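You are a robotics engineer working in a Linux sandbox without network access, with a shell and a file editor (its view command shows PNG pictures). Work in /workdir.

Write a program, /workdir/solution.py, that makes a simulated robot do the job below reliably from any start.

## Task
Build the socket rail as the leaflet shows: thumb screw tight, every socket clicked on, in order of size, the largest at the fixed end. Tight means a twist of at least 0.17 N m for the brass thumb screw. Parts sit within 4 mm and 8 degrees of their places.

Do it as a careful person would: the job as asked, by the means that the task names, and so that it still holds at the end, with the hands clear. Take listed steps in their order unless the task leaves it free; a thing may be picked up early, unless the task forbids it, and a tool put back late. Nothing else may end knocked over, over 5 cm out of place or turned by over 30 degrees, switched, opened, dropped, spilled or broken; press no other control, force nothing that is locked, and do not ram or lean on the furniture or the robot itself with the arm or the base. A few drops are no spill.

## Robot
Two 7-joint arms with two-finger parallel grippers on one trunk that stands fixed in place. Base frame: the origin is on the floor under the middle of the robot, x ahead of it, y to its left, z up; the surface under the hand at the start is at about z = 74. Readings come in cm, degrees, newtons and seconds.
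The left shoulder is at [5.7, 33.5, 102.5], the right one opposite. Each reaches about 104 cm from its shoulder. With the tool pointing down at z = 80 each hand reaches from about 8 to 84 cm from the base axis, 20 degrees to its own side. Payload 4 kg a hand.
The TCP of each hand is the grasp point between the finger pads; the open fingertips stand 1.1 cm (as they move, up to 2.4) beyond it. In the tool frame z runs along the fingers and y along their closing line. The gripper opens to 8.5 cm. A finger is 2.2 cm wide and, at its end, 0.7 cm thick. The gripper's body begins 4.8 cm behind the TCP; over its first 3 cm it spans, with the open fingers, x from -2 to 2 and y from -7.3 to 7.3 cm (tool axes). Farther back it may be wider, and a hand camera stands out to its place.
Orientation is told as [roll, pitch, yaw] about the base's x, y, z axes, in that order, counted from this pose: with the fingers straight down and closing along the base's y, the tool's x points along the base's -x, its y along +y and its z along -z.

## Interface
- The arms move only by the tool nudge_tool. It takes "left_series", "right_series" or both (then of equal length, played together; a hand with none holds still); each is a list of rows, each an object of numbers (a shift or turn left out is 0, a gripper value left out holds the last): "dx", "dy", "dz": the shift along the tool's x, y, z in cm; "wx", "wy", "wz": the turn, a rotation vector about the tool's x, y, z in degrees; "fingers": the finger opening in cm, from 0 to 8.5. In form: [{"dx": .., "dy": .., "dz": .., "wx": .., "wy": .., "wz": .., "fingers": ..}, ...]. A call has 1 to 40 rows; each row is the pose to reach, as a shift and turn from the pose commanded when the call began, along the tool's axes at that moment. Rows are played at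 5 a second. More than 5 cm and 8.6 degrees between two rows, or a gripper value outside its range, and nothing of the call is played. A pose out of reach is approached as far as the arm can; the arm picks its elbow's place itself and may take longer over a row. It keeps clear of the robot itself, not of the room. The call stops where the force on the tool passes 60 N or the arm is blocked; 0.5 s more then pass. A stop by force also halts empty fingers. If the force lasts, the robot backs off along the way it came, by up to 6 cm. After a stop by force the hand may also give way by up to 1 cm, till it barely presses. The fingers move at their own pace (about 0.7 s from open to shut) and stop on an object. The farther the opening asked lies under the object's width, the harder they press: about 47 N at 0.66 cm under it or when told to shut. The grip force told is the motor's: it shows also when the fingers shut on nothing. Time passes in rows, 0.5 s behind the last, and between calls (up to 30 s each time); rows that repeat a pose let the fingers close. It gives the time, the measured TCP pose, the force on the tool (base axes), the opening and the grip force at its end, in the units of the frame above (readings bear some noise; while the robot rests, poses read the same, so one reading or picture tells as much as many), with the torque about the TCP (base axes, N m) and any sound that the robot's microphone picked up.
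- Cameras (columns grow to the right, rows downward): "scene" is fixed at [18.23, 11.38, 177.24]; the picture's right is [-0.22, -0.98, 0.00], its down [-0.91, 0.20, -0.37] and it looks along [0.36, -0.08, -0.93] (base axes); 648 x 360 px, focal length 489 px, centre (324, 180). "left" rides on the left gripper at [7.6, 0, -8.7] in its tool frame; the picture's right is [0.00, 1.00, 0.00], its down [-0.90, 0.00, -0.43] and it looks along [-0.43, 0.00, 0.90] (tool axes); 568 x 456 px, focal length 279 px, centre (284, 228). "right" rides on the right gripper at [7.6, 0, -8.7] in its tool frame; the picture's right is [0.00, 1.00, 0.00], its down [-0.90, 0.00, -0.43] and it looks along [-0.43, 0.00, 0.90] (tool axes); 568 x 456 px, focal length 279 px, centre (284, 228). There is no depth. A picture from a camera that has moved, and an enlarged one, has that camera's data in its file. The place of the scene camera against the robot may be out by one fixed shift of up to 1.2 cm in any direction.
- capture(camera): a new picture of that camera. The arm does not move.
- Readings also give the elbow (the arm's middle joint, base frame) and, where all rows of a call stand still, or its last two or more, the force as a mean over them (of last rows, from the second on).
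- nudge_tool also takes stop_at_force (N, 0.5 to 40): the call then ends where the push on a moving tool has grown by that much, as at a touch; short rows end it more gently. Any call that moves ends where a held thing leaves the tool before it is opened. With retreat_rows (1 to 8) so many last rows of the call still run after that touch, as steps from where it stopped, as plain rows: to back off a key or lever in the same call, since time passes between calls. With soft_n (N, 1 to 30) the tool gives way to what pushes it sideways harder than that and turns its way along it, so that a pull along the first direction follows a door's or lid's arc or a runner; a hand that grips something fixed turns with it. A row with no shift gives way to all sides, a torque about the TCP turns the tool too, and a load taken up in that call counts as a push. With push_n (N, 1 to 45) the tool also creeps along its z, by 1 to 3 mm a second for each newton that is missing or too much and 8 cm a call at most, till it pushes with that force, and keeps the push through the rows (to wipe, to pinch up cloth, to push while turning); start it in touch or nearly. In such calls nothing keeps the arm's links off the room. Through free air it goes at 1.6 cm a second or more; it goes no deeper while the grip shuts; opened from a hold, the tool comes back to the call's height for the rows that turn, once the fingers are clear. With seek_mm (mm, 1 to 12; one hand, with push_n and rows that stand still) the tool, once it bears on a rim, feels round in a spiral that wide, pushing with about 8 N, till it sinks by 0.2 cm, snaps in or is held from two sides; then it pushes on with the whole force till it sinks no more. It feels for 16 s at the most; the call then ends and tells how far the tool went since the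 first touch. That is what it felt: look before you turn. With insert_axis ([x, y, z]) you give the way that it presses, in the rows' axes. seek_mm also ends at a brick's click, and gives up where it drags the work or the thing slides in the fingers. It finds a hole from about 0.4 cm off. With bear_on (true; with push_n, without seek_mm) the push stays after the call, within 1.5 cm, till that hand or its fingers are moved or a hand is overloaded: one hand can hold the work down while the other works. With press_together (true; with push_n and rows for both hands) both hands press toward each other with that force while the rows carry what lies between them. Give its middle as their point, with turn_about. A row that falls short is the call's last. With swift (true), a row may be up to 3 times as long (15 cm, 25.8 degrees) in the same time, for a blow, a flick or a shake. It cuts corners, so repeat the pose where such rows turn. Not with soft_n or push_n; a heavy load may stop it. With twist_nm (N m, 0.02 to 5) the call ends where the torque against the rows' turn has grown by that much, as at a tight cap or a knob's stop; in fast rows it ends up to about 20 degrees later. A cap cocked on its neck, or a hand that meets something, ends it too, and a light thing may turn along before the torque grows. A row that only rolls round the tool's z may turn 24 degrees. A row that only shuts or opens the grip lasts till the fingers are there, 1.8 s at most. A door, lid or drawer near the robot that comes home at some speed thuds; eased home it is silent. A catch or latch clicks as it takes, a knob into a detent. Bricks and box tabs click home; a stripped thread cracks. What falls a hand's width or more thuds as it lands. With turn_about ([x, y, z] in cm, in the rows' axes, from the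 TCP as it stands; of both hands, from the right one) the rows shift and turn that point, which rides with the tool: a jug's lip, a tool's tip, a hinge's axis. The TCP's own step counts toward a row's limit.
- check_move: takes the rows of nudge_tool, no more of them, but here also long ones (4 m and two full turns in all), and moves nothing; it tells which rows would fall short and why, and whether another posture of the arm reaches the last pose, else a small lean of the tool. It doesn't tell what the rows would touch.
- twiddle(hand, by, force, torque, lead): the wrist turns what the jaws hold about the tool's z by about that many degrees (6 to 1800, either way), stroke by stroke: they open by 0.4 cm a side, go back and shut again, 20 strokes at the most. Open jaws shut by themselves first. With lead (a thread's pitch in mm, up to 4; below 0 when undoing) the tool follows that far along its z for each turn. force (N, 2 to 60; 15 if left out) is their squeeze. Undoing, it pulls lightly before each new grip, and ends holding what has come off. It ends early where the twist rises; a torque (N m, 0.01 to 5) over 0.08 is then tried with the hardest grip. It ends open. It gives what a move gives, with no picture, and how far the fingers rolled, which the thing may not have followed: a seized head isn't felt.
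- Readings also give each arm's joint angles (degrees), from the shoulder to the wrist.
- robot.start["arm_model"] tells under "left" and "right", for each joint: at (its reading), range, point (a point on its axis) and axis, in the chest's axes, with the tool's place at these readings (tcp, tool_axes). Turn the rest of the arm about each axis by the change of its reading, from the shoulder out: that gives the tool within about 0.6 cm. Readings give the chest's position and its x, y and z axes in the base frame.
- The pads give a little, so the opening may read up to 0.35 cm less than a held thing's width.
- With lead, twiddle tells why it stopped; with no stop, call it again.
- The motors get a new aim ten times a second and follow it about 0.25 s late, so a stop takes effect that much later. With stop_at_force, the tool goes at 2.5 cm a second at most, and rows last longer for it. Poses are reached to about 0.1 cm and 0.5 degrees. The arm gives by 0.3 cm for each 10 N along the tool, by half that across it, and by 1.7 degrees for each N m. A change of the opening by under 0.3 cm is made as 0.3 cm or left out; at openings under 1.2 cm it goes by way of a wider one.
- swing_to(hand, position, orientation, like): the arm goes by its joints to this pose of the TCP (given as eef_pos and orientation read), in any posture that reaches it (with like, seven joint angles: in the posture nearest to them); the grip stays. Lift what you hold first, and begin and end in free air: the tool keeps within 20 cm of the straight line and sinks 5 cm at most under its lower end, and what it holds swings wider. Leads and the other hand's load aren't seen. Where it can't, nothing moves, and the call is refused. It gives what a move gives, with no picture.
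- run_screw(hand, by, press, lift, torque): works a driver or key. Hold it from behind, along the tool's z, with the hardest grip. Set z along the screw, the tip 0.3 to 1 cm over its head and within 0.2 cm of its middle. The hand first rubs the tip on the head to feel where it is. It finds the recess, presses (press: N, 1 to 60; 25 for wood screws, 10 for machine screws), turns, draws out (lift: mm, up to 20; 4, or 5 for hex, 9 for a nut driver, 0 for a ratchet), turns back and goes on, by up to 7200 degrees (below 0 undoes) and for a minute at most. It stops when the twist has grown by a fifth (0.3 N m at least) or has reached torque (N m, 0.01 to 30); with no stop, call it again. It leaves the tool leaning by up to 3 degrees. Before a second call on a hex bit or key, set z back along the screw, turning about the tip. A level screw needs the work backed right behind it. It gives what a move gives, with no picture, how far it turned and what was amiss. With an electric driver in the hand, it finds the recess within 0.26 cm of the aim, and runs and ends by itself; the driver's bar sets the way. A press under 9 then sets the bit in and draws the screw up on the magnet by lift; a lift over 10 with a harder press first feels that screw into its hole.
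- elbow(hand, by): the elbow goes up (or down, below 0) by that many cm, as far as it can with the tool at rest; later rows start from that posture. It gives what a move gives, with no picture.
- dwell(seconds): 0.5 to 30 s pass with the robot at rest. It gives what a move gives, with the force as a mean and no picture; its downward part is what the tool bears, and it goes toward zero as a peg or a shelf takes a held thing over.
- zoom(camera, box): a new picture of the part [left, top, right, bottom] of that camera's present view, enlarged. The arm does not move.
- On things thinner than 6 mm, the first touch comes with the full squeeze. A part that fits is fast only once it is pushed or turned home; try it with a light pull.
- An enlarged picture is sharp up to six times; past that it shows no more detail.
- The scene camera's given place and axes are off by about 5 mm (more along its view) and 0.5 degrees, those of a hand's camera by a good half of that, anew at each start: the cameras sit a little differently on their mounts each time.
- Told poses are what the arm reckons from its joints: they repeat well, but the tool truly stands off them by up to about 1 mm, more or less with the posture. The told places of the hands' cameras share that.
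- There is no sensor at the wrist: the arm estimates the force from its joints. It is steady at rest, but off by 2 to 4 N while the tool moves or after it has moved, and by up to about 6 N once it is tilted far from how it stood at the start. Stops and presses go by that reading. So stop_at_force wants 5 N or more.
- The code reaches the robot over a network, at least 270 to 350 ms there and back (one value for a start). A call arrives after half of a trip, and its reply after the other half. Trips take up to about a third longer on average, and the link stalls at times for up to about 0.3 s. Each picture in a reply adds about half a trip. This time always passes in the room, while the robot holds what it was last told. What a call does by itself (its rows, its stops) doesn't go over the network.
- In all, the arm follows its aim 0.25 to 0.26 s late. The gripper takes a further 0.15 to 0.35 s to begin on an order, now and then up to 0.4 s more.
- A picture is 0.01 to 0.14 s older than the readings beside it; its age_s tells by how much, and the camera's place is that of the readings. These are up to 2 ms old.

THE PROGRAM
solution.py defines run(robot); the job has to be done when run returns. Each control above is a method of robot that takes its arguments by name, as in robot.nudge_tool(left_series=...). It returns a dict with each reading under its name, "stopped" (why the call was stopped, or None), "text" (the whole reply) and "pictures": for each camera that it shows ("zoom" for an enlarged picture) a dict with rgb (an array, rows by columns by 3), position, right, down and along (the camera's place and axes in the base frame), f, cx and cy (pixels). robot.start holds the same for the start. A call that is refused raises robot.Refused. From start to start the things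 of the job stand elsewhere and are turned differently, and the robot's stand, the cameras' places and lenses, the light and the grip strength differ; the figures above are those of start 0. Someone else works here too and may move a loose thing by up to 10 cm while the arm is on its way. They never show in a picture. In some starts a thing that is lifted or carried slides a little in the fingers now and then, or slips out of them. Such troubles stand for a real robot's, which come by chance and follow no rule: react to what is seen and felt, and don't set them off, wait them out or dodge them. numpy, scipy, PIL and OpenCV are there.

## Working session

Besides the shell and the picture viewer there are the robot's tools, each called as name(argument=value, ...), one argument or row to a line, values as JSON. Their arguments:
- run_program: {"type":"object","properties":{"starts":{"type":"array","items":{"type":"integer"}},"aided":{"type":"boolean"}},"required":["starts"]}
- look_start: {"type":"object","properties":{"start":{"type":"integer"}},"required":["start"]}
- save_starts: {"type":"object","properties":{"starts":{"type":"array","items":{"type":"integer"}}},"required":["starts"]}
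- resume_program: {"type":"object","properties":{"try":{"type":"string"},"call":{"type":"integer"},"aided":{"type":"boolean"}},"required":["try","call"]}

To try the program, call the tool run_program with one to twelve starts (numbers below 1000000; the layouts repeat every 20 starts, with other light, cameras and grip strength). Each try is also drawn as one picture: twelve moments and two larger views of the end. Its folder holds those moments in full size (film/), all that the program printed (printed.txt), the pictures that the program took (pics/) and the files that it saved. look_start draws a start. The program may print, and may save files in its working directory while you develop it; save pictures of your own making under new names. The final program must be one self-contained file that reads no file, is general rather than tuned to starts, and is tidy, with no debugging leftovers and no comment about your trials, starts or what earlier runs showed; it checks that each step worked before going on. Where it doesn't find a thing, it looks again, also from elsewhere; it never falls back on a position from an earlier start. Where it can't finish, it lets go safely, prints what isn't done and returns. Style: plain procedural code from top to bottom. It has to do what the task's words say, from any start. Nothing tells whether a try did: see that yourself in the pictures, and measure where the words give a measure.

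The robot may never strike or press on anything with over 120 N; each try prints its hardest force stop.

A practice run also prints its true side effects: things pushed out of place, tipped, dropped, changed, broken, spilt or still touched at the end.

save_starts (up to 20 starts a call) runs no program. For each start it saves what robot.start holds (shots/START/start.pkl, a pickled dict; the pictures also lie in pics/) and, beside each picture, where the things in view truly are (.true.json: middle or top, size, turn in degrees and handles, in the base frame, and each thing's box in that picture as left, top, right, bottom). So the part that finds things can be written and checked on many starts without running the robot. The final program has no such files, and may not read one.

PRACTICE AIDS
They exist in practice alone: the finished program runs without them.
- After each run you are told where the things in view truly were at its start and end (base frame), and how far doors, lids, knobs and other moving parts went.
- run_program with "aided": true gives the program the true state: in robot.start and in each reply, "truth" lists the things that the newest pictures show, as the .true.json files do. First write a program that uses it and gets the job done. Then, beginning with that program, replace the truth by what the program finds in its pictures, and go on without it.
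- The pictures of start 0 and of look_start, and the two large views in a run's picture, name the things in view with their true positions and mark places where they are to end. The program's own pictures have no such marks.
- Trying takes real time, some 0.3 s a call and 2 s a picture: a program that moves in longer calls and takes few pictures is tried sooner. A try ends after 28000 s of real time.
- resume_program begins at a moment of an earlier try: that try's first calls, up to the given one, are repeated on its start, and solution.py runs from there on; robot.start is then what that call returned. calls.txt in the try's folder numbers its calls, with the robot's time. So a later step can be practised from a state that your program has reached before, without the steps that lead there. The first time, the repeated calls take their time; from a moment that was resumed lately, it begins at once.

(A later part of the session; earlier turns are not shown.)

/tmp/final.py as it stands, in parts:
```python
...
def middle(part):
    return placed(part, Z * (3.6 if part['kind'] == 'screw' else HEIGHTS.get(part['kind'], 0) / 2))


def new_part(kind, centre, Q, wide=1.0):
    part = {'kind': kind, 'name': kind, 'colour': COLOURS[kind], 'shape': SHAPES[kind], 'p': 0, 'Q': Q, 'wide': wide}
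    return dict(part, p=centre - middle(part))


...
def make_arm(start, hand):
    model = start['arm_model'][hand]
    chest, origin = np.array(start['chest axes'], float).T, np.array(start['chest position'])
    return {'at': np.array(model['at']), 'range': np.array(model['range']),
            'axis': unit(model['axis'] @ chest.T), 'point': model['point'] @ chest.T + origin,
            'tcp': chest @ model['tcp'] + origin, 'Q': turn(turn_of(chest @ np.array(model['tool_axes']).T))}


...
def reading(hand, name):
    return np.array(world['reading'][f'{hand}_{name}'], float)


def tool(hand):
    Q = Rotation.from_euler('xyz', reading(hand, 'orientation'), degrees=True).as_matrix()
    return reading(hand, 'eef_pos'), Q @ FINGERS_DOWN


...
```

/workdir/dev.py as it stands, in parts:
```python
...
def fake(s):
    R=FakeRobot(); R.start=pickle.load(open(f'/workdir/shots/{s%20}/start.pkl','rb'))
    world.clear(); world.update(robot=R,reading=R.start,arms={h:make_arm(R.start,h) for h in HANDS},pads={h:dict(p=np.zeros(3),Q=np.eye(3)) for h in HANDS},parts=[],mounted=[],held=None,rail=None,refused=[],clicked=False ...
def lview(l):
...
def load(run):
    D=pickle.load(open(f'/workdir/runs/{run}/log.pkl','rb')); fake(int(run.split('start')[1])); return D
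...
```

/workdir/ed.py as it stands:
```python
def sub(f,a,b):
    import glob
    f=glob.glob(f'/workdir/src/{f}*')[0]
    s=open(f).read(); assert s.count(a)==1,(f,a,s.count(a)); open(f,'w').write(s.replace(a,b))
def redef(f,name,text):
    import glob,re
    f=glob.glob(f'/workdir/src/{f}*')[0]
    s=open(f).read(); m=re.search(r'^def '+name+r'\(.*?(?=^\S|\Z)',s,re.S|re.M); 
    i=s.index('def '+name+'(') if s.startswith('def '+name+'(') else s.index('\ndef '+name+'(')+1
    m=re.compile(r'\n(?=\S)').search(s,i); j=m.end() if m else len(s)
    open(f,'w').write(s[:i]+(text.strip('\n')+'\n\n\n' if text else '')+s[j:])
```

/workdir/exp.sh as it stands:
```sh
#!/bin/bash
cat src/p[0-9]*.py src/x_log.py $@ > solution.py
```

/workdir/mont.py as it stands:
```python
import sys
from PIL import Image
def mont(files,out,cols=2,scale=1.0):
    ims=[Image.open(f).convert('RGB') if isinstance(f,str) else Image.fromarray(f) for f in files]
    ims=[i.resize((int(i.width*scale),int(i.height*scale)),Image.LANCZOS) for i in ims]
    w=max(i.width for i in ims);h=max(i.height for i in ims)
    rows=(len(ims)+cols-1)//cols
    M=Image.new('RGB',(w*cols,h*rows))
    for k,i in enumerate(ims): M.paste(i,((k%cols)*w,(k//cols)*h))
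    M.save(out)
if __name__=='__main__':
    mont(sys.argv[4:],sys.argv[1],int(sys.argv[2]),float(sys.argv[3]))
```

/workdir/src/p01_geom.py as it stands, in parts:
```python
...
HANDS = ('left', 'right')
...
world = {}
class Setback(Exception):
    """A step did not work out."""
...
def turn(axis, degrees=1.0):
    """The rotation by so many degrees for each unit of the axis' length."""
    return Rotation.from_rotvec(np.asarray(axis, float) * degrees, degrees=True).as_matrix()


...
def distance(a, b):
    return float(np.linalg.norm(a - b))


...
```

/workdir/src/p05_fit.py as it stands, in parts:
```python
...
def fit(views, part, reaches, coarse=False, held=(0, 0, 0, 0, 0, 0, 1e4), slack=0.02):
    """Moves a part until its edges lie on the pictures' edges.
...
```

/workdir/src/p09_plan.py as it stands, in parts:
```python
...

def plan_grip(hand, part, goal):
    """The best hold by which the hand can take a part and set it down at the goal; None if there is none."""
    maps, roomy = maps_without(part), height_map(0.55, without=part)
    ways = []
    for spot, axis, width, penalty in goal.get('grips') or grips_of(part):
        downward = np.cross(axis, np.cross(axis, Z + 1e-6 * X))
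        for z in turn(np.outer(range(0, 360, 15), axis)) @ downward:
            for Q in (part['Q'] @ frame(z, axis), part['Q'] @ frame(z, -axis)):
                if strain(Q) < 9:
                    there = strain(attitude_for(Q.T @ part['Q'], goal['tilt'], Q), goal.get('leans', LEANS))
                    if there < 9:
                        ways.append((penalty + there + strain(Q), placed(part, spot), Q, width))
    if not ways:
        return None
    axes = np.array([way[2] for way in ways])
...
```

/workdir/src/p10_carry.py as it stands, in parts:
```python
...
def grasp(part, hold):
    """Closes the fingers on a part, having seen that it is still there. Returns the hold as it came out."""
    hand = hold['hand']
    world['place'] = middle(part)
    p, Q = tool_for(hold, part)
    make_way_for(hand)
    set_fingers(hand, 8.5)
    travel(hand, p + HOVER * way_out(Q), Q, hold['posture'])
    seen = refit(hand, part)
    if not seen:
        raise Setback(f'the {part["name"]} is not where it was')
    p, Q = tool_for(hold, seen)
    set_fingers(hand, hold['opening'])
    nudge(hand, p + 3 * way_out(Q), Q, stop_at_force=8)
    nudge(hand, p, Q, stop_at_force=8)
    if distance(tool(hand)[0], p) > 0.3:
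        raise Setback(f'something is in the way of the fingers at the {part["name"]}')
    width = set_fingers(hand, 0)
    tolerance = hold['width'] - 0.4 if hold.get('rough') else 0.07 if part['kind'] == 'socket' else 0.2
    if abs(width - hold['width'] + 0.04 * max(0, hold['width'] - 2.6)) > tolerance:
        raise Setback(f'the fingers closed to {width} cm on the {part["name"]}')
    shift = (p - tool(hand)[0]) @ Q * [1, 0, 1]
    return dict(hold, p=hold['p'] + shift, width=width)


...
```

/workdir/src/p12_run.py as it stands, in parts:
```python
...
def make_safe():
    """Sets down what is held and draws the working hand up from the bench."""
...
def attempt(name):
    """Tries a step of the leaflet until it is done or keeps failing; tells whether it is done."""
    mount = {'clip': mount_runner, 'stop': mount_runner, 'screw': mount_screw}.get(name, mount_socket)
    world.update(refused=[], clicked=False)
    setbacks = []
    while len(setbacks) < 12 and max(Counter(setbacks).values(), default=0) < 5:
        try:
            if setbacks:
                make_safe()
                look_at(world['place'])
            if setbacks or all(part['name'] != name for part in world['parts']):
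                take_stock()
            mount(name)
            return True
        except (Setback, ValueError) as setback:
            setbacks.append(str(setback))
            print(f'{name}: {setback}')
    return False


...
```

View /workdir/m1.png

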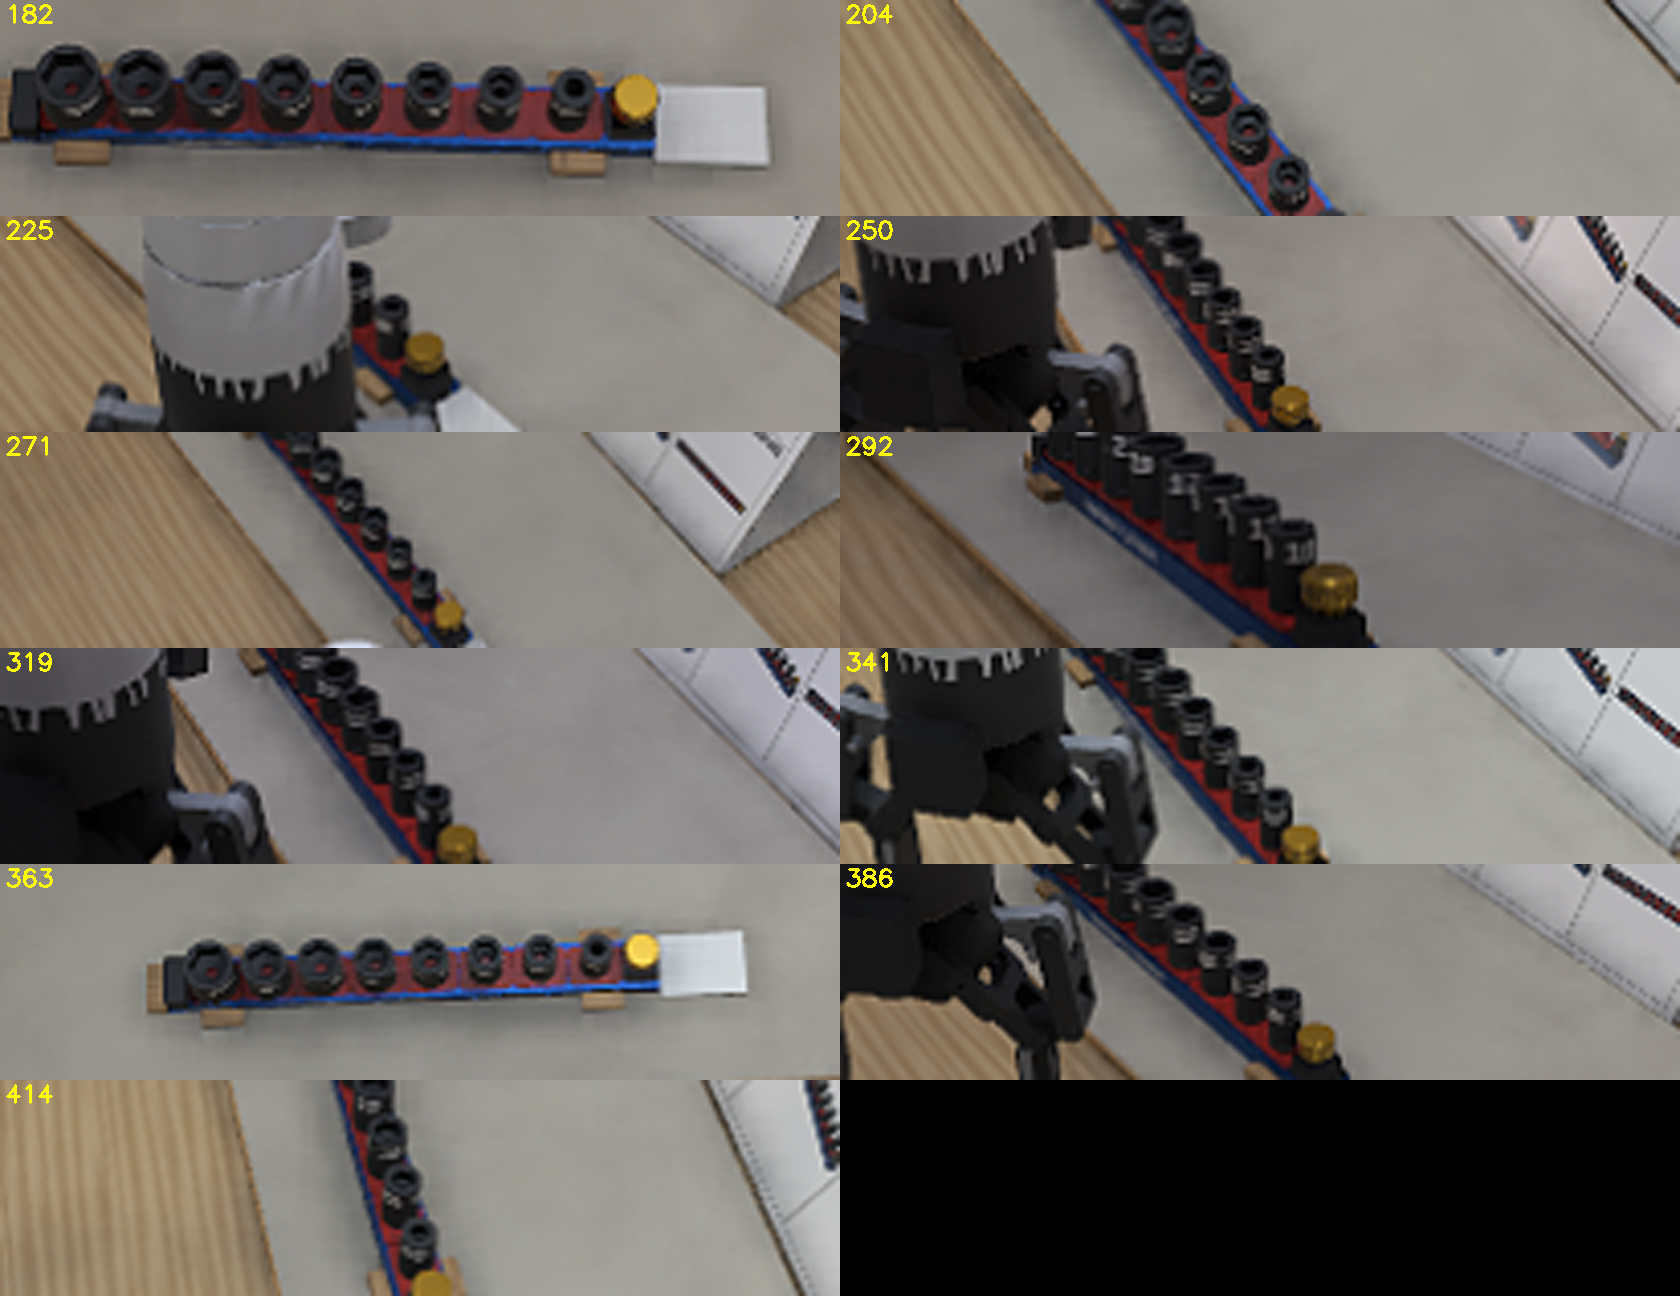

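```bash
cd /workdir; cat > /tmp/f2.py <<'E'
import sys; sys.path.insert(0,'/workdir')
from ed import *
sub('p10',"""    if distance(tool(hand)[0], p) > 0.3:
        raise Setback(f'something is in the way of the fingers""","""    if distance(tool(hand)[0], p) > 0.3:
        world['misgrips'].append((middle(part), Q[:, 1]))
        raise Setback(f'something is in the way of the fingers""")
sub('p10',"""> tolerance:
        raise Setback""","""> tolerance:
        world['misgrips'].append((middle(part), Q[:, 1]))
        raise Setback""")
sub('p09',"""def plan_grip(hand, part, goal):""","""def keeps_failing(part, axis):
    \"\"\"Whether pinching the part along an axis of its own has failed twice where it now lies.\"\"\"
    return sum(distance(place, middle(part)) < 1 and abs(closing @ part['Q'] @ axis) > 0.95
               for place, closing in world['misgrips']) > 1


def plan_grip(hand, part, goal):""")
sub('p09',"""        downward = np.cross(axis, np.cross(axis, Z + 1e-6 * X))
""","""        if keeps_failing(part, axis):
            continue
        downward = np.cross(axis, np.cross(axis, Z + 1e-6 * X))
""")
sub('p12',"world.update(refused=[], clicked=False)","world.update(refused=[], misgrips=[], clicked=False)")
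E
python3 /tmp/f2.py; sed -i "s/refused=\[\],clicked=False)/refused=[],misgrips=[],clicked=False)/" dev.py
cat > e23.py <<'E'

def _run(robot):
    global edge_fit
    st=_pk.load(open('/workdir/shots/0/start.pkl','rb')); now=robot.start
    world.clear(); world.update(_pk.load(open('/workdir/w160.pkl','rb')))
    world.update(robot=robot,reading=now,parts=[],held=None,refused=[],clicked=False,place=np.array([49.3,-17.4,76.3]),arms={h:make_arm(now if 'arm_model' in now else st,h) for h in HANDS})
    world['parked']={h:reading(h,'joint angles') for h in HANDS}
    if 'left' not in now.get('pictures',{}) or 'right' not in now['pictures']: now['pictures']={h:robot.capture(camera=h)['pictures'][h] for h in HANDS}
    real=edge_fit
    def blind(part):
        if part['kind']=='stop' and distance(middle(part)[:2],np.array([49.35,-17.4]))<1.5:
            up=dict(new_part('stop',np.r_[middle(part)[:2],76.65],turn(Z,121)))
            return dict(fit(part['views'],up,[0.3,0.25,0.2,0.15,0.12,0.1,0.08,0.08],slack=.03),match=.7)
        return real(part)
    if _BLIND: edge_fit=blind
    print(attempt('stop'),attempt('screw')); make_safe()
    print('\n'.join(l[:150] for l in _TXT if '!!' in l or '> grasp' in l or '> set_down' in l or 'rolled' in l))
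E
echo "_BLIND=True" > /tmp/bl.py; ./exp.sh e23.py /tmp/bl.py; python3 -c "import solution"; rm -rf __pycache__
```

```text
(no output)
```

resume_program(
  try="018_start160",
  call=415,
)

```text
start 160: the program ran to its end; ended at 2703 s after 896 calls; force stops 0; side effects: none; picture: runs/020_start160/film.png
truly, at the start (base frame, cm): red rail clip middle [65.8, -2.1, 76.4], turned -4.0 degrees; red rail clip middle [72.9, 0.2, 76.4], turned 50.0 degrees; red rail clip middle [68.4, -36.5, 75.2], turned -107.0 degrees; red rail clip middle [59.8, -31.2, 76.4], turned 52.0 degrees; red rail clip middle [62.3, -13.0, 76.4], turned -149.0 degrees; red rail clip middle [63.7, 3.9, 76.4], turned -110.0 degrees; red rail clip middle [70.1, -28.3, 76.4], turned -80.0 degrees; red rail clip middle [78.8, -29.4, 76.0], turned -173.0 degrees; black rail stop middle [45.9, -7.0, 76.3], turned -133.0 degrees; twenty-four millimetre impact socket middle [62.2, 26.7, 77.1], turned -90.0 degrees; twenty-two millimetre impact socket middle [70.1, 8.3, 77.1], turned -36.0 degrees; twenty-one millimetre impact socket middle [69.9, 35.9, 76.7], turned -134.0 degrees; nineteen millimetre impact socket middle [62.2, 20.1, 77.1], turned -90.0 degrees; seventeen millimetre impact socket middle [60.8, 39.6, 75.3], turned -12.0 degrees; fifteen millimetre impact socket middle [68.8, 20.1, 77.1], turned -90.0 degrees; thirteen millimetre impact socket middle [60.7, 10.9, 76.4], turned -70.0 degrees
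truly, at the end (base frame, cm): red rail clip middle [54.2, 15.5, 77.1], turned -90.0 degrees; red rail clip middle [54.2, -3.5, 77.1], turned 90.0 degrees; red rail clip middle [54.2, 4.1, 77.1], turned -90.0 degrees; red rail clip middle [54.2, 7.9, 77.1], turned 90.0 degrees; red rail clip middle [54.1, 19.3, 77.1], turned -90.0 degrees; red rail clip middle [54.2, 11.7, 77.1], turned -90.0 degrees; red rail clip middle [54.2, 0.3, 77.1], turned -90.0 degrees; red rail clip middle [54.2, -7.3, 77.1], turned -90.0 degrees; black rail stop middle [49.3, -17.4, 76.3], turned 30.0 degrees; twenty-four millimetre impact socket middle [62.2, 26.7, 77.1], turned -90.0 degrees; twenty-two millimetre impact socket middle [70.1, 8.3, 77.1], turned -36.0 degrees; twenty-one millimetre impact socket middle [69.9, 35.9, 76.8], turned 128.0 degrees; nineteen millimetre impact socket middle [62.2, 20.1, 77.1], turned -90.0 degrees; seventeen millimetre impact socket middle [60.8, 39.6, 75.3], turned -12.0 degrees; fifteen millimetre impact socket middle [68.8, 20.1, 77.1], turned -90.0 degrees; thirteen millimetre impact socket middle [60.7, 11.0, 76.4], turned 42.0 degrees
 -17.42  76.65] t0 m0.70/0.00> <stop [-0.    0.    2.64] t180 m0.70/0.00 right w2.40 o3.7 c-0.2>
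  !! the fingers closed to 2.67 cm on the stop
 !! the fingers closed to 2.67 cm on the stop
 > grasp #108 <stop [ 49.27 -17.47  76.66] t0 m0.70/0.00> <stop [0.   0.   2.65] t180 m0.70/0.00 right w2.20 o3.5 c-0.0>
  !! the stop is not where it was
 !! the stop is not where it was
 > grasp #117 <stop [ 49.27 -17.49  76.68] t0 m0.70/0.00> <stop [0.   0.   2.65] t180 m0.70/0.00 right w2.20 o3.5 c-0.0>
  !! the stop is not where it was
 !! the stop is not where it was
 > grasp #126 <stop [ 49.26 -17.49  76.65] t0 m0.70/0.00> <stop [0.   0.   2.65] t180 m0.70/0.00 right w2.20 o3.5 c-0.0>
  !! the fingers closed to 2.49 cm on the stop
 !! the fingers closed to 2.49 cm on the stop
 > grasp #142 <stop [ 49.29 -17.5   76.68] t4 m0.70/0.00> <stop [0.   0.   2.65] t180 m0.70/0.00 right w2.20 o3.5 c-0.0>
  !! the stop is not where it was
 !! the stop is not where it was
 > grasp #151 <stop [ 49.28 -17.5   76.65] t0 m0.70/0.00> <stop [0.   0.   2.65] t180 m0.70/0.00 right w2.20 o3.5 c-0.0>
  !! the stop is not where it was
 !! the stop is not where it was
 > grasp #160 <stop [ 49.28 -17.49  76.66] t0 m0.70/0.00> <stop [0.   0.   2.65] t180 m0.70/0.00 right w2.20 o3.5 c-0.0>
  !! the stop is not where it was
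 !! the stop is not where it was
  > grasp #162 <screw [ 51.92 -31.56  76.59] t90 m0.77/0.00> <screw [2.6  0.   1.52] t90 m0.77/0.00 right w0.58 o1.9 c1.7>
  > set_down #169 {tilt 90}
 > grasp #183 <screw [ 58.52 -31.01  76.59] t90 m0.74/0.00> <screw [ 0.14 -0.    1.63] t135 m0.74/0.00 right w2.44 o3.7 c1.5>
 !! the screw slipped out of the fingers
 > grasp #228 <screw [ 57.89 -31.35  76.6 ] t73 m0.75/0.00> <screw [0.1  0.   1.66] t150 m0.75/0.00 right w2.44 o3.7 c0.8>
 !! the screw slipped out of the fingers
  > grasp #271 <screw [ 55.24 -19.87  76.66] t74 m0.71/0.00> <screw [ 0.19 -0.    1.94] t105 m0.71/0.00 right w2.44 o3.7 c-0.2>
  > set_down #278 {tilt 90}
 > grasp #291 <screw [ 57.42 -23.23  76.61] t90 m0.74/0.00> <screw [0.14 0.   1.63] t135 m0.74/0.00 right w2.44 o3.7 c1.5>
 !! the screw slipped out of the fingers
 !! the screw is not to be found
 !! the screw is not to be found
 !! the screw is not to be found
 !! the screw is not to be found
 !! the screw is not to be found
calls 894 views 368 cpu 86 {'swing_to': [457.0, 1102.0, 1673.0], 'capture': [154.0, 104.0, 0.0], 'zoom': [214.0, 144.0, 0.0], 'nudge_tool': [66.0, 157.0, 136.0], 'dwell': [3.0, 12.0, 6.0]}
```

```bash
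cd /workdir; grep -n "grasp #18[0-9]\|grasp #291" runs/020_start160/trace.txt; awk '/grasp #183/{f=1} f{print; n++} n>26{exit}' runs/020_start160/trace.txt | cut -c1-190; echo ...; awk '/grasp #228/{f=1} f{print; n++} n>22{exit}' runs/020_start160/trace.txt | cut -c1-190; echo ...;  awk '/grasp #291/{f=1} f{print; n++} n>60{exit}' runs/020_start160/trace.txt | grep -v "^ *view" | cut -c1-190
```

```text
227: > grasp #183 <screw [ 58.52 -31.01  76.59] t90 m0.74/0.00> <screw [ 0.14 -0.    1.63] t135 m0.74/0.00 right w2.44 o3.7 c1.5>
330: > grasp #291 <screw [ 57.42 -23.23  76.61] t90 m0.74/0.00> <screw [0.14 0.   1.63] t135 m0.74/0.00 right w2.44 o3.7 c1.5>
 > grasp #183 <screw [ 58.52 -31.01  76.59] t90 m0.74/0.00> <screw [ 0.14 -0.    1.63] t135 m0.74/0.00 right w2.44 o3.7 c1.5>
  > refit #185 right <screw [ 58.52 -31.01  76.59] t90 m0.74/0.00>
   view 68
   = <screw [ 58.51 -30.95  76.59] t90 m0.57/0.00> [0.   0.06 0.  ]
  #187 nudge r  [ 58.5  -29.79  84.15] [-0.2 44.7 92. ] F [ 0.3  1.  -1.1] Mz 0.01 w 3.75
  #188 nudge r {'stop_at_force': 8} [ 58.4  -29.66  80.66] [-0.1 44.7 92.1] F [-1.7 -0.5 -0.1] Mz 0.24 w 3.75
  #189 nudge r {'stop_at_force': 8} [ 58.48 -29.73  77.65] [ 0.4 44.7 92.4] F [ 1.  -0.5  0. ] Mz -0.05 w 3.75
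  #190 nudge r  [ 58.47 -29.71  77.68] [ 0.4 44.6 92.4] F [ 0.8 -0.4  0.5] Mz -0.03 w 2.43
 #191 nudge r  [ 58.47 -29.7   81.15] [ 0.4 44.6 92.4] F [ 2.5 -1.  -0.9] Mz -0.26 w 2.43
 #194 SETBACK the screw slipped out of the fingers {} [ -9.3 -11.3  -0.6 121.4  -0.2  70.1  53.8] [ 36.2  53.8  -1.7  75.1  37.6  75.6 -27.6]
 #194 dwell r  [ 56.1  -17.2   83.86] [  38.6  -10.8 -156.3] F [ 0.4 -0.4 -2.9] Mz -0.01 w 0.0
 #194 SETBACK the screw slipped out of the fingers {'position': array([ 55.5, -15.2,  84. ]), 'like': array([ 42.7,  54.7,   0.8,  77.6,  42. ,  75. , -19.8])} [ -9.3 -11.3  -0.6 121.4  -0.2
 !! the screw slipped out of the fingers
> make_safe #194
 #195 nudge r  [ 56.1  -17.2   83.85] [  38.6  -10.8 -156.3] F [ 0.4 -0.4 -2.8] Mz -0.02 w 0.81
 #196 nudge r {'stop_at_force': 20} [ 53.96 -13.8   89.  ] [  38.5  -10.8 -156.2] F [0.5 0.2 0.2] Mz 0.04 w 0.81
> look_at #196 [ 56.4  -18.19  76.7 ]
 #197 nudge r  [ 53.98 -13.84  88.97] [  38.6  -10.8 -156.3] F [0.6 0.2 0.2] Mz 0.05 w 8.52
 view 69
 view 70
 view 71
 =
> take_stock #203
 view 72
 view 73
 view 74
 view 75
...
 > grasp #228 <screw [ 57.89 -31.35  76.6 ] t73 m0.75/0.00> <screw [0.1  0.   1.66] t150 m0.75/0.00 right w2.44 o3.7 c0.8>
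  > refit #229 right <screw [ 57.89 -31.35  76.6 ] t73 m0.75/0.00>
   view 83
   = <screw [ 57.88 -31.32  76.6 ] t73 m0.73/0.00> [-0.01  0.02  0.  ]
  #231 nudge r  [ 57.54 -32.49  84.28] [   0.4   43.3 -107.7] F [ 1.  -1.   0.6] Mz 0.07 w 3.72
  #232 nudge r {'stop_at_force': 8} [ 57.47 -32.49  80.69] [  -0.4   43.2 -108.3] F [-0.1 -1.5  3.6] Mz 0.01 w 3.72
  #233 nudge r {'stop_at_force': 8} [ 57.5  -32.47  77.73] [  -0.1   43.7 -108.4] F [ 2.5 -1.9  3.1] Mz 0.37 w 3.72
  #234 nudge r  [ 57.51 -32.48  77.77] [  -0.1   43.7 -108.4] F [ 2.4 -2.   3.5] Mz 0.37 w 2.43
 #235 nudge r  [ 57.43 -32.44  81.31] [  -0.1   43.6 -108.4] F [ 1.7 -3.7  0.6] Mz 0.2 w 2.43
 #238 SETBACK the screw slipped out of the fingers {} [ -6.6 -11.5   1.5 121.6   0.3  69.9  53. ] [-10.3  40.    1.9 102.5 -48.9  43.1  92.5]
 #238 dwell r  [ 57.14 -27.68  83.04] [ -14.2   27.1 -140.9] F [ 0.6 -2.7  0.7] Mz 0.25 w 0.0
 #238 SETBACK the screw slipped out of the fingers {'position': array([ 55.6, -18.7,  84.4]), 'like': array([ -4.9,  42.2,  -0.8,  97.7, -47. ,  51.3,  18.1])} [ -6.6 -11.5   1.5 121.6   0.3
 !! the screw slipped out of the fingers
> make_safe #238
 #239 nudge r  [ 57.14 -27.68  83.04] [ -14.2   27.1 -140.9] F [ 0.6 -2.7  0.7] Mz 0.26 w 0.81
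 #240 nudge r {'stop_at_force': 20} [ 58.2  -28.71  89.43] [ -14.2   27.  -140.9] F [ 0.5 -2.   1.2] Mz 0.11 w 0.81
> look_at #240 [ 57.51 -26.84  76.7 ]
 #241 nudge r  [ 58.22 -28.69  89.35] [ -14.2   27.1 -140.9] F [ 0.7 -2.3  0.8] Mz 0.08 w 8.52
 view 84
 view 85
 view 86
 =
> take_stock #247
...
 > grasp #291 <screw [ 57.42 -23.23  76.61] t90 m0.74/0.00> <screw [0.14 0.   1.63] t135 m0.74/0.00 right w2.44 o3.7 c1.5>
  > refit #293 right <screw [ 57.42 -23.23  76.61] t90 m0.74/0.00>
   = <screw [ 57.41 -23.2   76.61] t90 m0.68/0.00> [-0.01  0.03  0.  ]
  #295 nudge r  [ 56.8  -22.15  84.16] [ -0.1  45.3 121.1] F [ 0.9 -0.7 -1.6] Mz 0.01 w 3.75
  #296 nudge r {'stop_at_force': 8} [ 56.73 -22.14  80.71] [ -0.1  45.3 121.2] F [ 0.2 -1.6  0.6] Mz 0.2 w 3.75
  #297 nudge r {'stop_at_force': 8} [ 56.73 -22.13  77.65] [ -0.1  45.3 121.2] F [ 0.3 -1.5 -1.9] Mz 0.21 w 3.75
  #298 nudge r  [ 56.72 -22.14  77.67] [ -0.1  45.3 120.6] F [ 0.  -1.7 -0.3] Mz 0.15 w 2.43
 #299 nudge r  [ 56.74 -22.2   81.16] [ -0.1  45.2 120.6] F [ 0.3 -0.9 -2. ] Mz 0.01 w 2.43
 #302 SETBACK the screw slipped out of the fingers {} [ -7.7 -11.4   0.8 121.4   0.   70.1  53.7] [ 31.8  43.2  -6.1  93.8  44.1  52.8 -40.8]
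 #302 dwell r  [ 55.57 -16.05  83.42] [  29.1    4.9 -152.8] F [ 2.3 -0.4  0.3] Mz 0.05 w 0.0
 #302 SETBACK the screw slipped out of the fingers {'position': array([ 54.5, -12.5,  84.1]), 'like': array([ 48. ,  45.3,   1.2, 100.5,  60.5,  52.8, -18.6])} [ -7.7 -11.4   0.8 121.4   0. 
 !! the screw slipped out of the fingers
> make_safe #302
 #303 nudge r  [ 55.57 -16.05  83.42] [  29.1    4.9 -152.8] F [ 2.2 -0.4  0.2] Mz 0.05 w 0.81
 #304 nudge r {'stop_at_force': 20} [ 54.21 -13.2   89.17] [  29.1    4.9 -152.8] F [ 1.8  0.3 -1. ] Mz -0.19 w 0.81
> look_at #304 [ 56.17 -16.64  76.7 ]
 #305 nudge r  [ 54.22 -13.22  89.14] [  29.1    4.8 -152.8] F [ 1.8  0.3 -1. ] Mz -0.19 w 8.52
 =
> take_stock #311
 > survey #329 [{} {} {}]
 > survey #369 [{} {} {}]
 > look_at #369 [ 49.33 -17.44  77.08]
  = <stop [ 49.28 -17.51  76.58] t0 m0.70/0.00>
 > look_at #376 [60.33 11.5  77.02]
  = <socket 13 [60.7  10.99 76.37] t89 m0.78/0.00>
```

View /workdir/runs/020_start160/film.png

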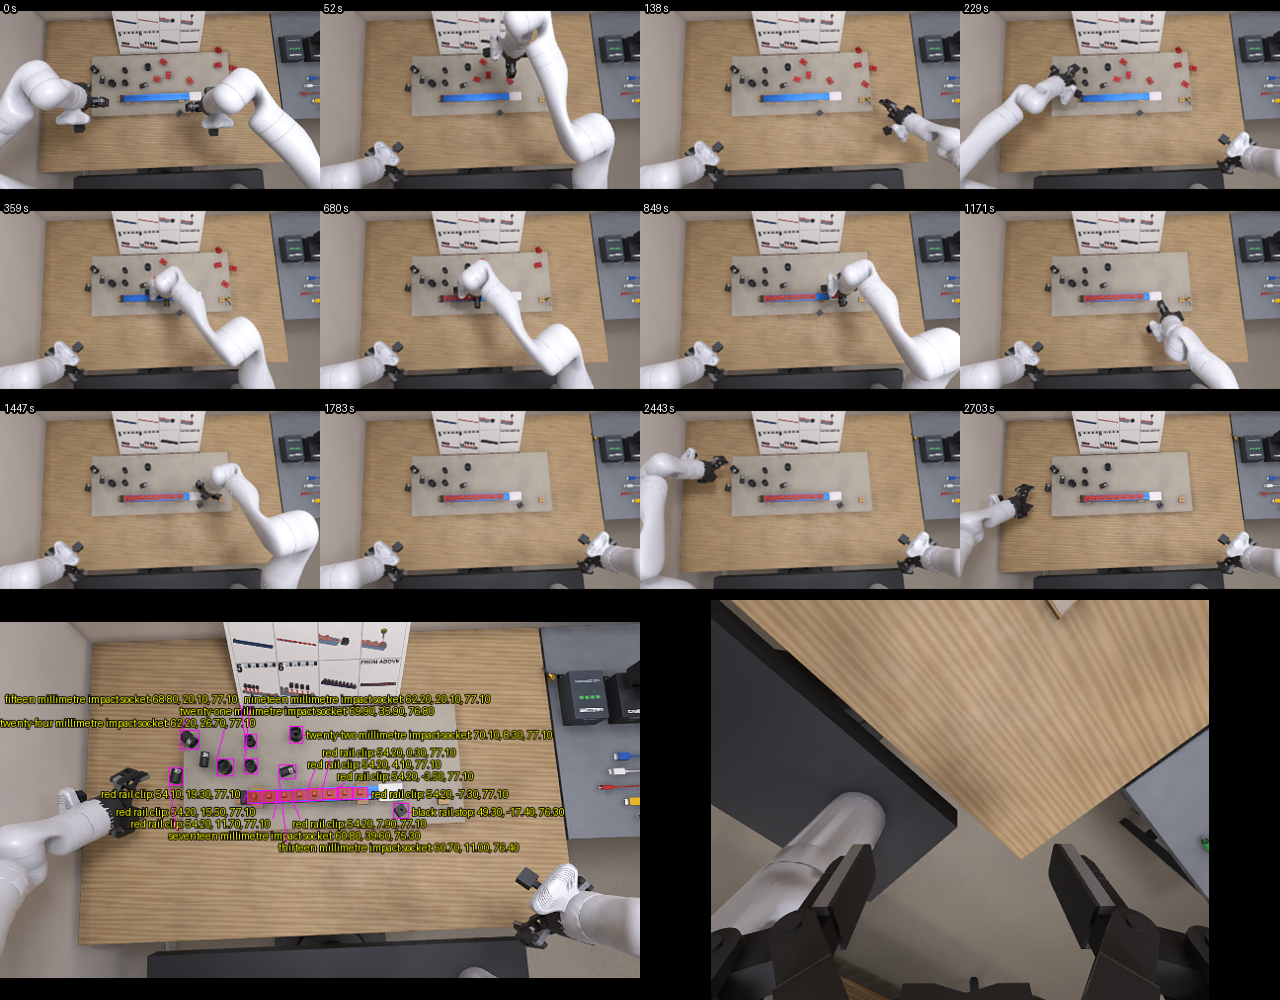

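```bash
cd /workdir; head -3 runs/020_start160/calls.txt; sed -n '595,615p' runs/020_start160/calls.txt; wc -l runs/020_start160/calls.txt; grep -h -A9 "> grasp.*<screw" runs/019_start204/trace.txt | grep "grasp\|slipped out of the fingers {}\|nudge [lr]  .*w [0-2]\." | cut -c1-170 | head -50; cat > t43.py <<'E'
exec(open('dev.py').read())
import re
for run in sorted(os.path.basename(r) for r in glob.glob('runs/01[46]_*')+glob.glob('runs/01[01]_*')):
    try: T=open(f'runs/{run}/trace.txt').read().split('\n')
    except: continue
    for l in T:
        if '= held <screw' in l: print(run,l.strip()[7:190])
E
python3 t43.py
```

```text
1 5.3 s swing_to
2 10.6 s swing_to
3 12.2 s swing_to
595 1239.0 s swing_to
596 1239.3 s zoom
597 1243.6 s swing_to
598 1244.1 s zoom
599 1249.1 s swing_to
600 1249.4 s zoom
601 1258.3 s swing_to
602 1260.8 s swing_to
603 1261.1 s zoom
604 1262.9 s nudge_tool
605 1265.1 s nudge_tool
606 1267.3 s nudge_tool
607 1268.7 s nudge_tool
608 1270.3 s nudge_tool
609 1271.5 s swing_to
610 1277.5 s swing_to
611 1279.4 s dwell
612 1280.8 s nudge_tool
613 1284.2 s nudge_tool
614 1286.1 s nudge_tool
615 1287.9 s swing_to
1311 runs/020_start160/calls.txt
> grasp #440 <screw [ 43.87 -27.16  75.36] t90 m0.73/0.00> <screw [0.   0.88 1.29] t90 m0.73/0.00 right w4.36 o5.7 c3.8>
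 #447 nudge r  [ 43.88 -26.27  76.72] [  0.2  -0.2 179.7] F [-1.   0.8 -1.6] Mz -0.28 w 2.57
#448 nudge r  [ 43.9  -26.26  80.19] [  0.2  -0.2 179.7] F [-0.4  2.1 -2.5] Mz -0.43 w 2.57
> grasp #461 <screw [50.41  2.04 76.68] t100 m0.75/0.00> <screw [ 0.4  -0.02  1.48] t75 m0.75/0.00 left w2.58 o3.9 c2.4>
 #470 nudge l  [50.29  1.92 78.29] [   0.1   -5.2 -164.7] F [1.3 0.8 2.9] Mz -0.11 w 2.57
#471 nudge l  [50.24  1.91 81.85] [   0.1   -5.2 -164.7] F [ 2.3 -0.4 -0.7] Mz -0.14 w 2.57
 > grasp #485 <screw [59.99 13.82 76.02] t180 m0.72/0.00> <screw [-1.91  0.    3.02] t60 m0.72/0.00 left w0.58 o1.9 c3.2>
  #489 nudge l  [58.27 13.52 85.66] [   0.5   60.2 -169.3] F [ 4.8 -0.9 -4.7] Mz 0.39 w 1.92
  #492 nudge l  [58.28 13.54 79.23] [   0.6   60.2 -169.2] F [ 4.6 -0.6 -3.6] Mz 0.27 w 0.57
 #493 nudge l  [58.37 13.59 82.75] [   0.6   60.2 -169.2] F [ 5.2 -1.6 -4.7] Mz 0.31 w 0.57
 > grasp #506 <screw [49.66 11.92 75.97] t179 m0.67/0.00> <screw [-1.91 -0.    3.02] t60 m0.67/0.00 left w0.58 o1.9 c3.2>
  #510 nudge l  [48.85 13.37 85.59] [  0.7  59.9 123. ] F [ 4.2 -0.5 -1.3] Mz -0.18 w 1.84
  #513 nudge l  [48.84 13.35 79.19] [  1.1  59.4 122.4] F [ 3.9 -0.6 -2. ] Mz -0.14 w 0.57
 #514 nudge l  [48.82 13.37 82.67] [  1.1  59.3 122.4] F [ 4.2  0.2 -3. ] Mz -0.32 w 0.57
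> grasp #529 <screw [40.73  9.56 75.26] t90 m0.69/0.00> <screw [ 0.14 -0.    2.03] t135 m0.69/0.00 right w2.44 o3.7 c1.8>
 #536 nudge r  [40.66  7.96 76.67] [  0.   44.6 -90.3] F [-1.2  1.7 -0.8] Mz -0.27 w 2.48
#538 SETBACK the screw slipped out of the fingers {} [ -6.3 -11.5   1.6 121.5   0.4  69.9  52.5] [  28.9   45.3   -0.2  116.9 -100.1   38.3  154.6]
> grasp #548 <screw [40.42  9.62 75.29] t90 m0.72/0.00> <screw [ 0.14 -0.    2.03] t135 m0.72/0.00 right w2.44 o3.7 c1.8>
 #556 nudge r  [40.44  8.   76.64] [ -0.2  45.1 -89.3] F [ 0.   0.6 -1.4] Mz -0.14 w 2.43
#557 nudge r  [40.51  8.07 80.15] [ -0.2  45.1 -89.3] F [-1.7 -0.5 -0.8] Mz -0.61 w 2.43
> grasp #1007 <screw [40.44  7.01 74.75] t179 m0.69/0.00> <screw [-0.   -0.    1.89] t0 m0.69/0.00 left w2.44 o3.7 c2.1>
 #1015 nudge l  [40.44  6.99 76.71] [  0.   -0.2 150.6] F [ 1.5 -0.4  0.9] Mz 0.21 w 2.48
#1016 nudge l  [40.45  7.01 80.2 ] [  0.   -0.2 150.6] F [1.6 0.1 0.8] Mz -0.07 w 2.48
> grasp #1030 <screw [63.63 23.33 76.43] t90 m0.66/0.00> <screw [-0.4  -0.03  1.48] t90 m0.66/0.00 left w2.61 o3.9 c3.1>
 #1036 nudge l  [63.68 22.95 77.97] [  0.2  -0.1 105. ] F [1.8 0.1 0.5] Mz 0.14 w 2.65
#1037 nudge l  [63.64 22.96 81.43] [  0.2   0.  105. ] F [ 0.9  0.1 -0.7] Mz 0.08 w 2.65
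 > grasp #1076 <screw [69.67 19.29 76.47] t73 m0.70/0.00> <screw [-0.19 -0.    1.54] t105 m0.70/0.00 left w2.44 o3.7 c-0.1>
  #1083 nudge l  [69.6  19.32 78.03] [ -0.1   2.  -30.9] F [ 0.4 -0.5  1.2] Mz 0.09 w 2.4
 #1084 nudge l  [69.58 19.36 81.55] [ -0.1   2.  -30.9] F [ 0.8  0.9 -1.8] Mz 0.1 w 2.4
> grasp #1098 <screw [40.54 14.4  75.23] t90 m0.70/0.00> <screw [0.1  0.   2.06] t150 m0.70/0.00 right w2.44 o3.7 c1.5>
 #1106 nudge r  [40.59 12.59 76.27] [  0.7  60.1 -89.5] F [ 0.7  0.5 -0.1] Mz -0.11 w 2.43
#1107 nudge r  [40.51 12.6  79.76] [  0.6  60.1 -89.5] F [-0.2  0.6 -2. ] Mz -0.42 w 2.43
014_start22 <screw [ 0.06 -0.    1.66] t150 m0.76/0.72 right w2.44 o3.7 c0.8> [ 1.89 -0.    4.76] axis [-0.51  0.   -0.86] was [ 1.95 -0.    4.8 ] [-0.5   0.   -0.87]
014_start24 <screw [-0.32 -0.    1.7 ] t150 m0.80/0.71 right w2.44 o3.7 c1.7> [ 1.48 -0.    4.81] axis [-0.5   0.   -0.87] was [ 1.46 -0.    4.83] [-0.5  -0.   -0.87]
014_start25 <screw [ 0.06 -0.01  1.69] t135 m0.61/0.82 right w2.44 o3.7 c1.6> [ 2.6  -0.01  4.24] axis [-0.71 -0.   -0.71] was [2.67 0.   4.22] [-0.71  0.   -0.71]
014_start39 <screw [ 0.02 -0.    2.07] t150 m0.79/0.71 right w2.44 o3.7 c1.6> [ 1.8 -0.   5.2] axis [-0.5  -0.   -0.87] was [ 1.91 -0.    5.18] [-0.5   0.   -0.87]
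016_start41 <screw [0.04 0.   2.1 ] t150 m0.81/0.76 right w2.44 o3.7 c1.9> [1.86 0.   5.21] axis [-0.51 -0.   -0.86] was [1.91 0.   5.2 ] [-0.5  -0.   -0.87]
016_start43 <screw [0.01 0.   1.73] t135 m0.74/0.69 right w2.44 o3.7 c1.5> [2.56 0.   4.28] axis [-0.71  0.   -0.71] was [2.67 0.   4.28] [-0.71 -0.   -0.71]
016_start46 <screw [0.11 0.   1.96] t135 m0.73/0.78 right w2.45 o3.7 c1.9> [2.66 0.   4.51] axis [-0.71  0.   -0.71] was [2.63 0.   4.56] [-0.71  0.   -0.71]
016_start47 <screw [-0.3  -0.    2.11] t150 m0.77/0.72 right w2.44 o3.7 c1.8> [ 1.5  -0.    5.23] axis [-0.5   0.   -0.87] was [1.57 0.   5.17] [-0.5  -0.   -0.87]
016_start48 <screw [ 0.01 -0.    2.03] t149 m0.83/0.74 right w2.45 o3.7 c1.5> [ 1.86 -0.    5.12] axis [-0.51 -0.   -0.86] was [1.91 0.   5.2 ] [-0.5  -0.   -0.87]
016_start49 <screw [ 0.04 -0.    1.69] t135 m0.77/0.75 right w2.44 o3.7 c1.6> [ 2.58 -0.    4.24] axis [-0.71  0.   -0.71] was [ 2.63 -0.    4.21] [-0.71 -0.   -0.71]
016_start53 <screw [-0.03 -0.    2.13] t149 m0.75/0.71 right w2.44 o3.7 c1.5> [ 1.83 -0.    5.21] axis [-0.52 -0.   -0.86] was [ 1.84 -0.    5.22] [-0.5   0.   -0.87]
016_start54 <screw [-0.79  0.    2.41] t131 m0.59/0.40 right w2.44 o3.7 c2.9> [1.91 0.   4.79] axis [-0.75  0.   -0.66] was [ 2.02 -0.    4.57] [-0.71 -0.   -0.71]
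016_start55 <screw [-0.14  0.01  2.54] t132 m0.56/0.40 right w2.45 o3.7 c1.9> [2.54 0.   4.94] axis [-0.74  0.   -0.67] was [ 2.7 -0.   4.6] [-0.71  0.   -0.71]
016_start56 <screw [0.05 0.   1.73] t135 m0.71/0.78 right w2.43 o3.7 c1.6> [2.6  0.   4.28] axis [-0.71 -0.   -0.71] was [2.68 0.   4.28] [-0.71 -0.   -0.71]
016_start57 <screw [-0.64  0.    2.12] t150 m0.75/0.75 right w2.48 o3.7 c2.1> [1.18 0.   5.23] axis [-0.51  0.   -0.86] was [ 1.29 -0.    5.15] [-0.5   0.   -0.87]
016_start58 <screw [ 0.03 -0.    2.12] t149 m0.87/0.68 right w2.43 o3.7 c1.2> [ 1.86 -0.    5.22] axis [-0.51 -0.   -0.86] was [1.93 0.   5.25] [-0.5   0.   -0.87]
```

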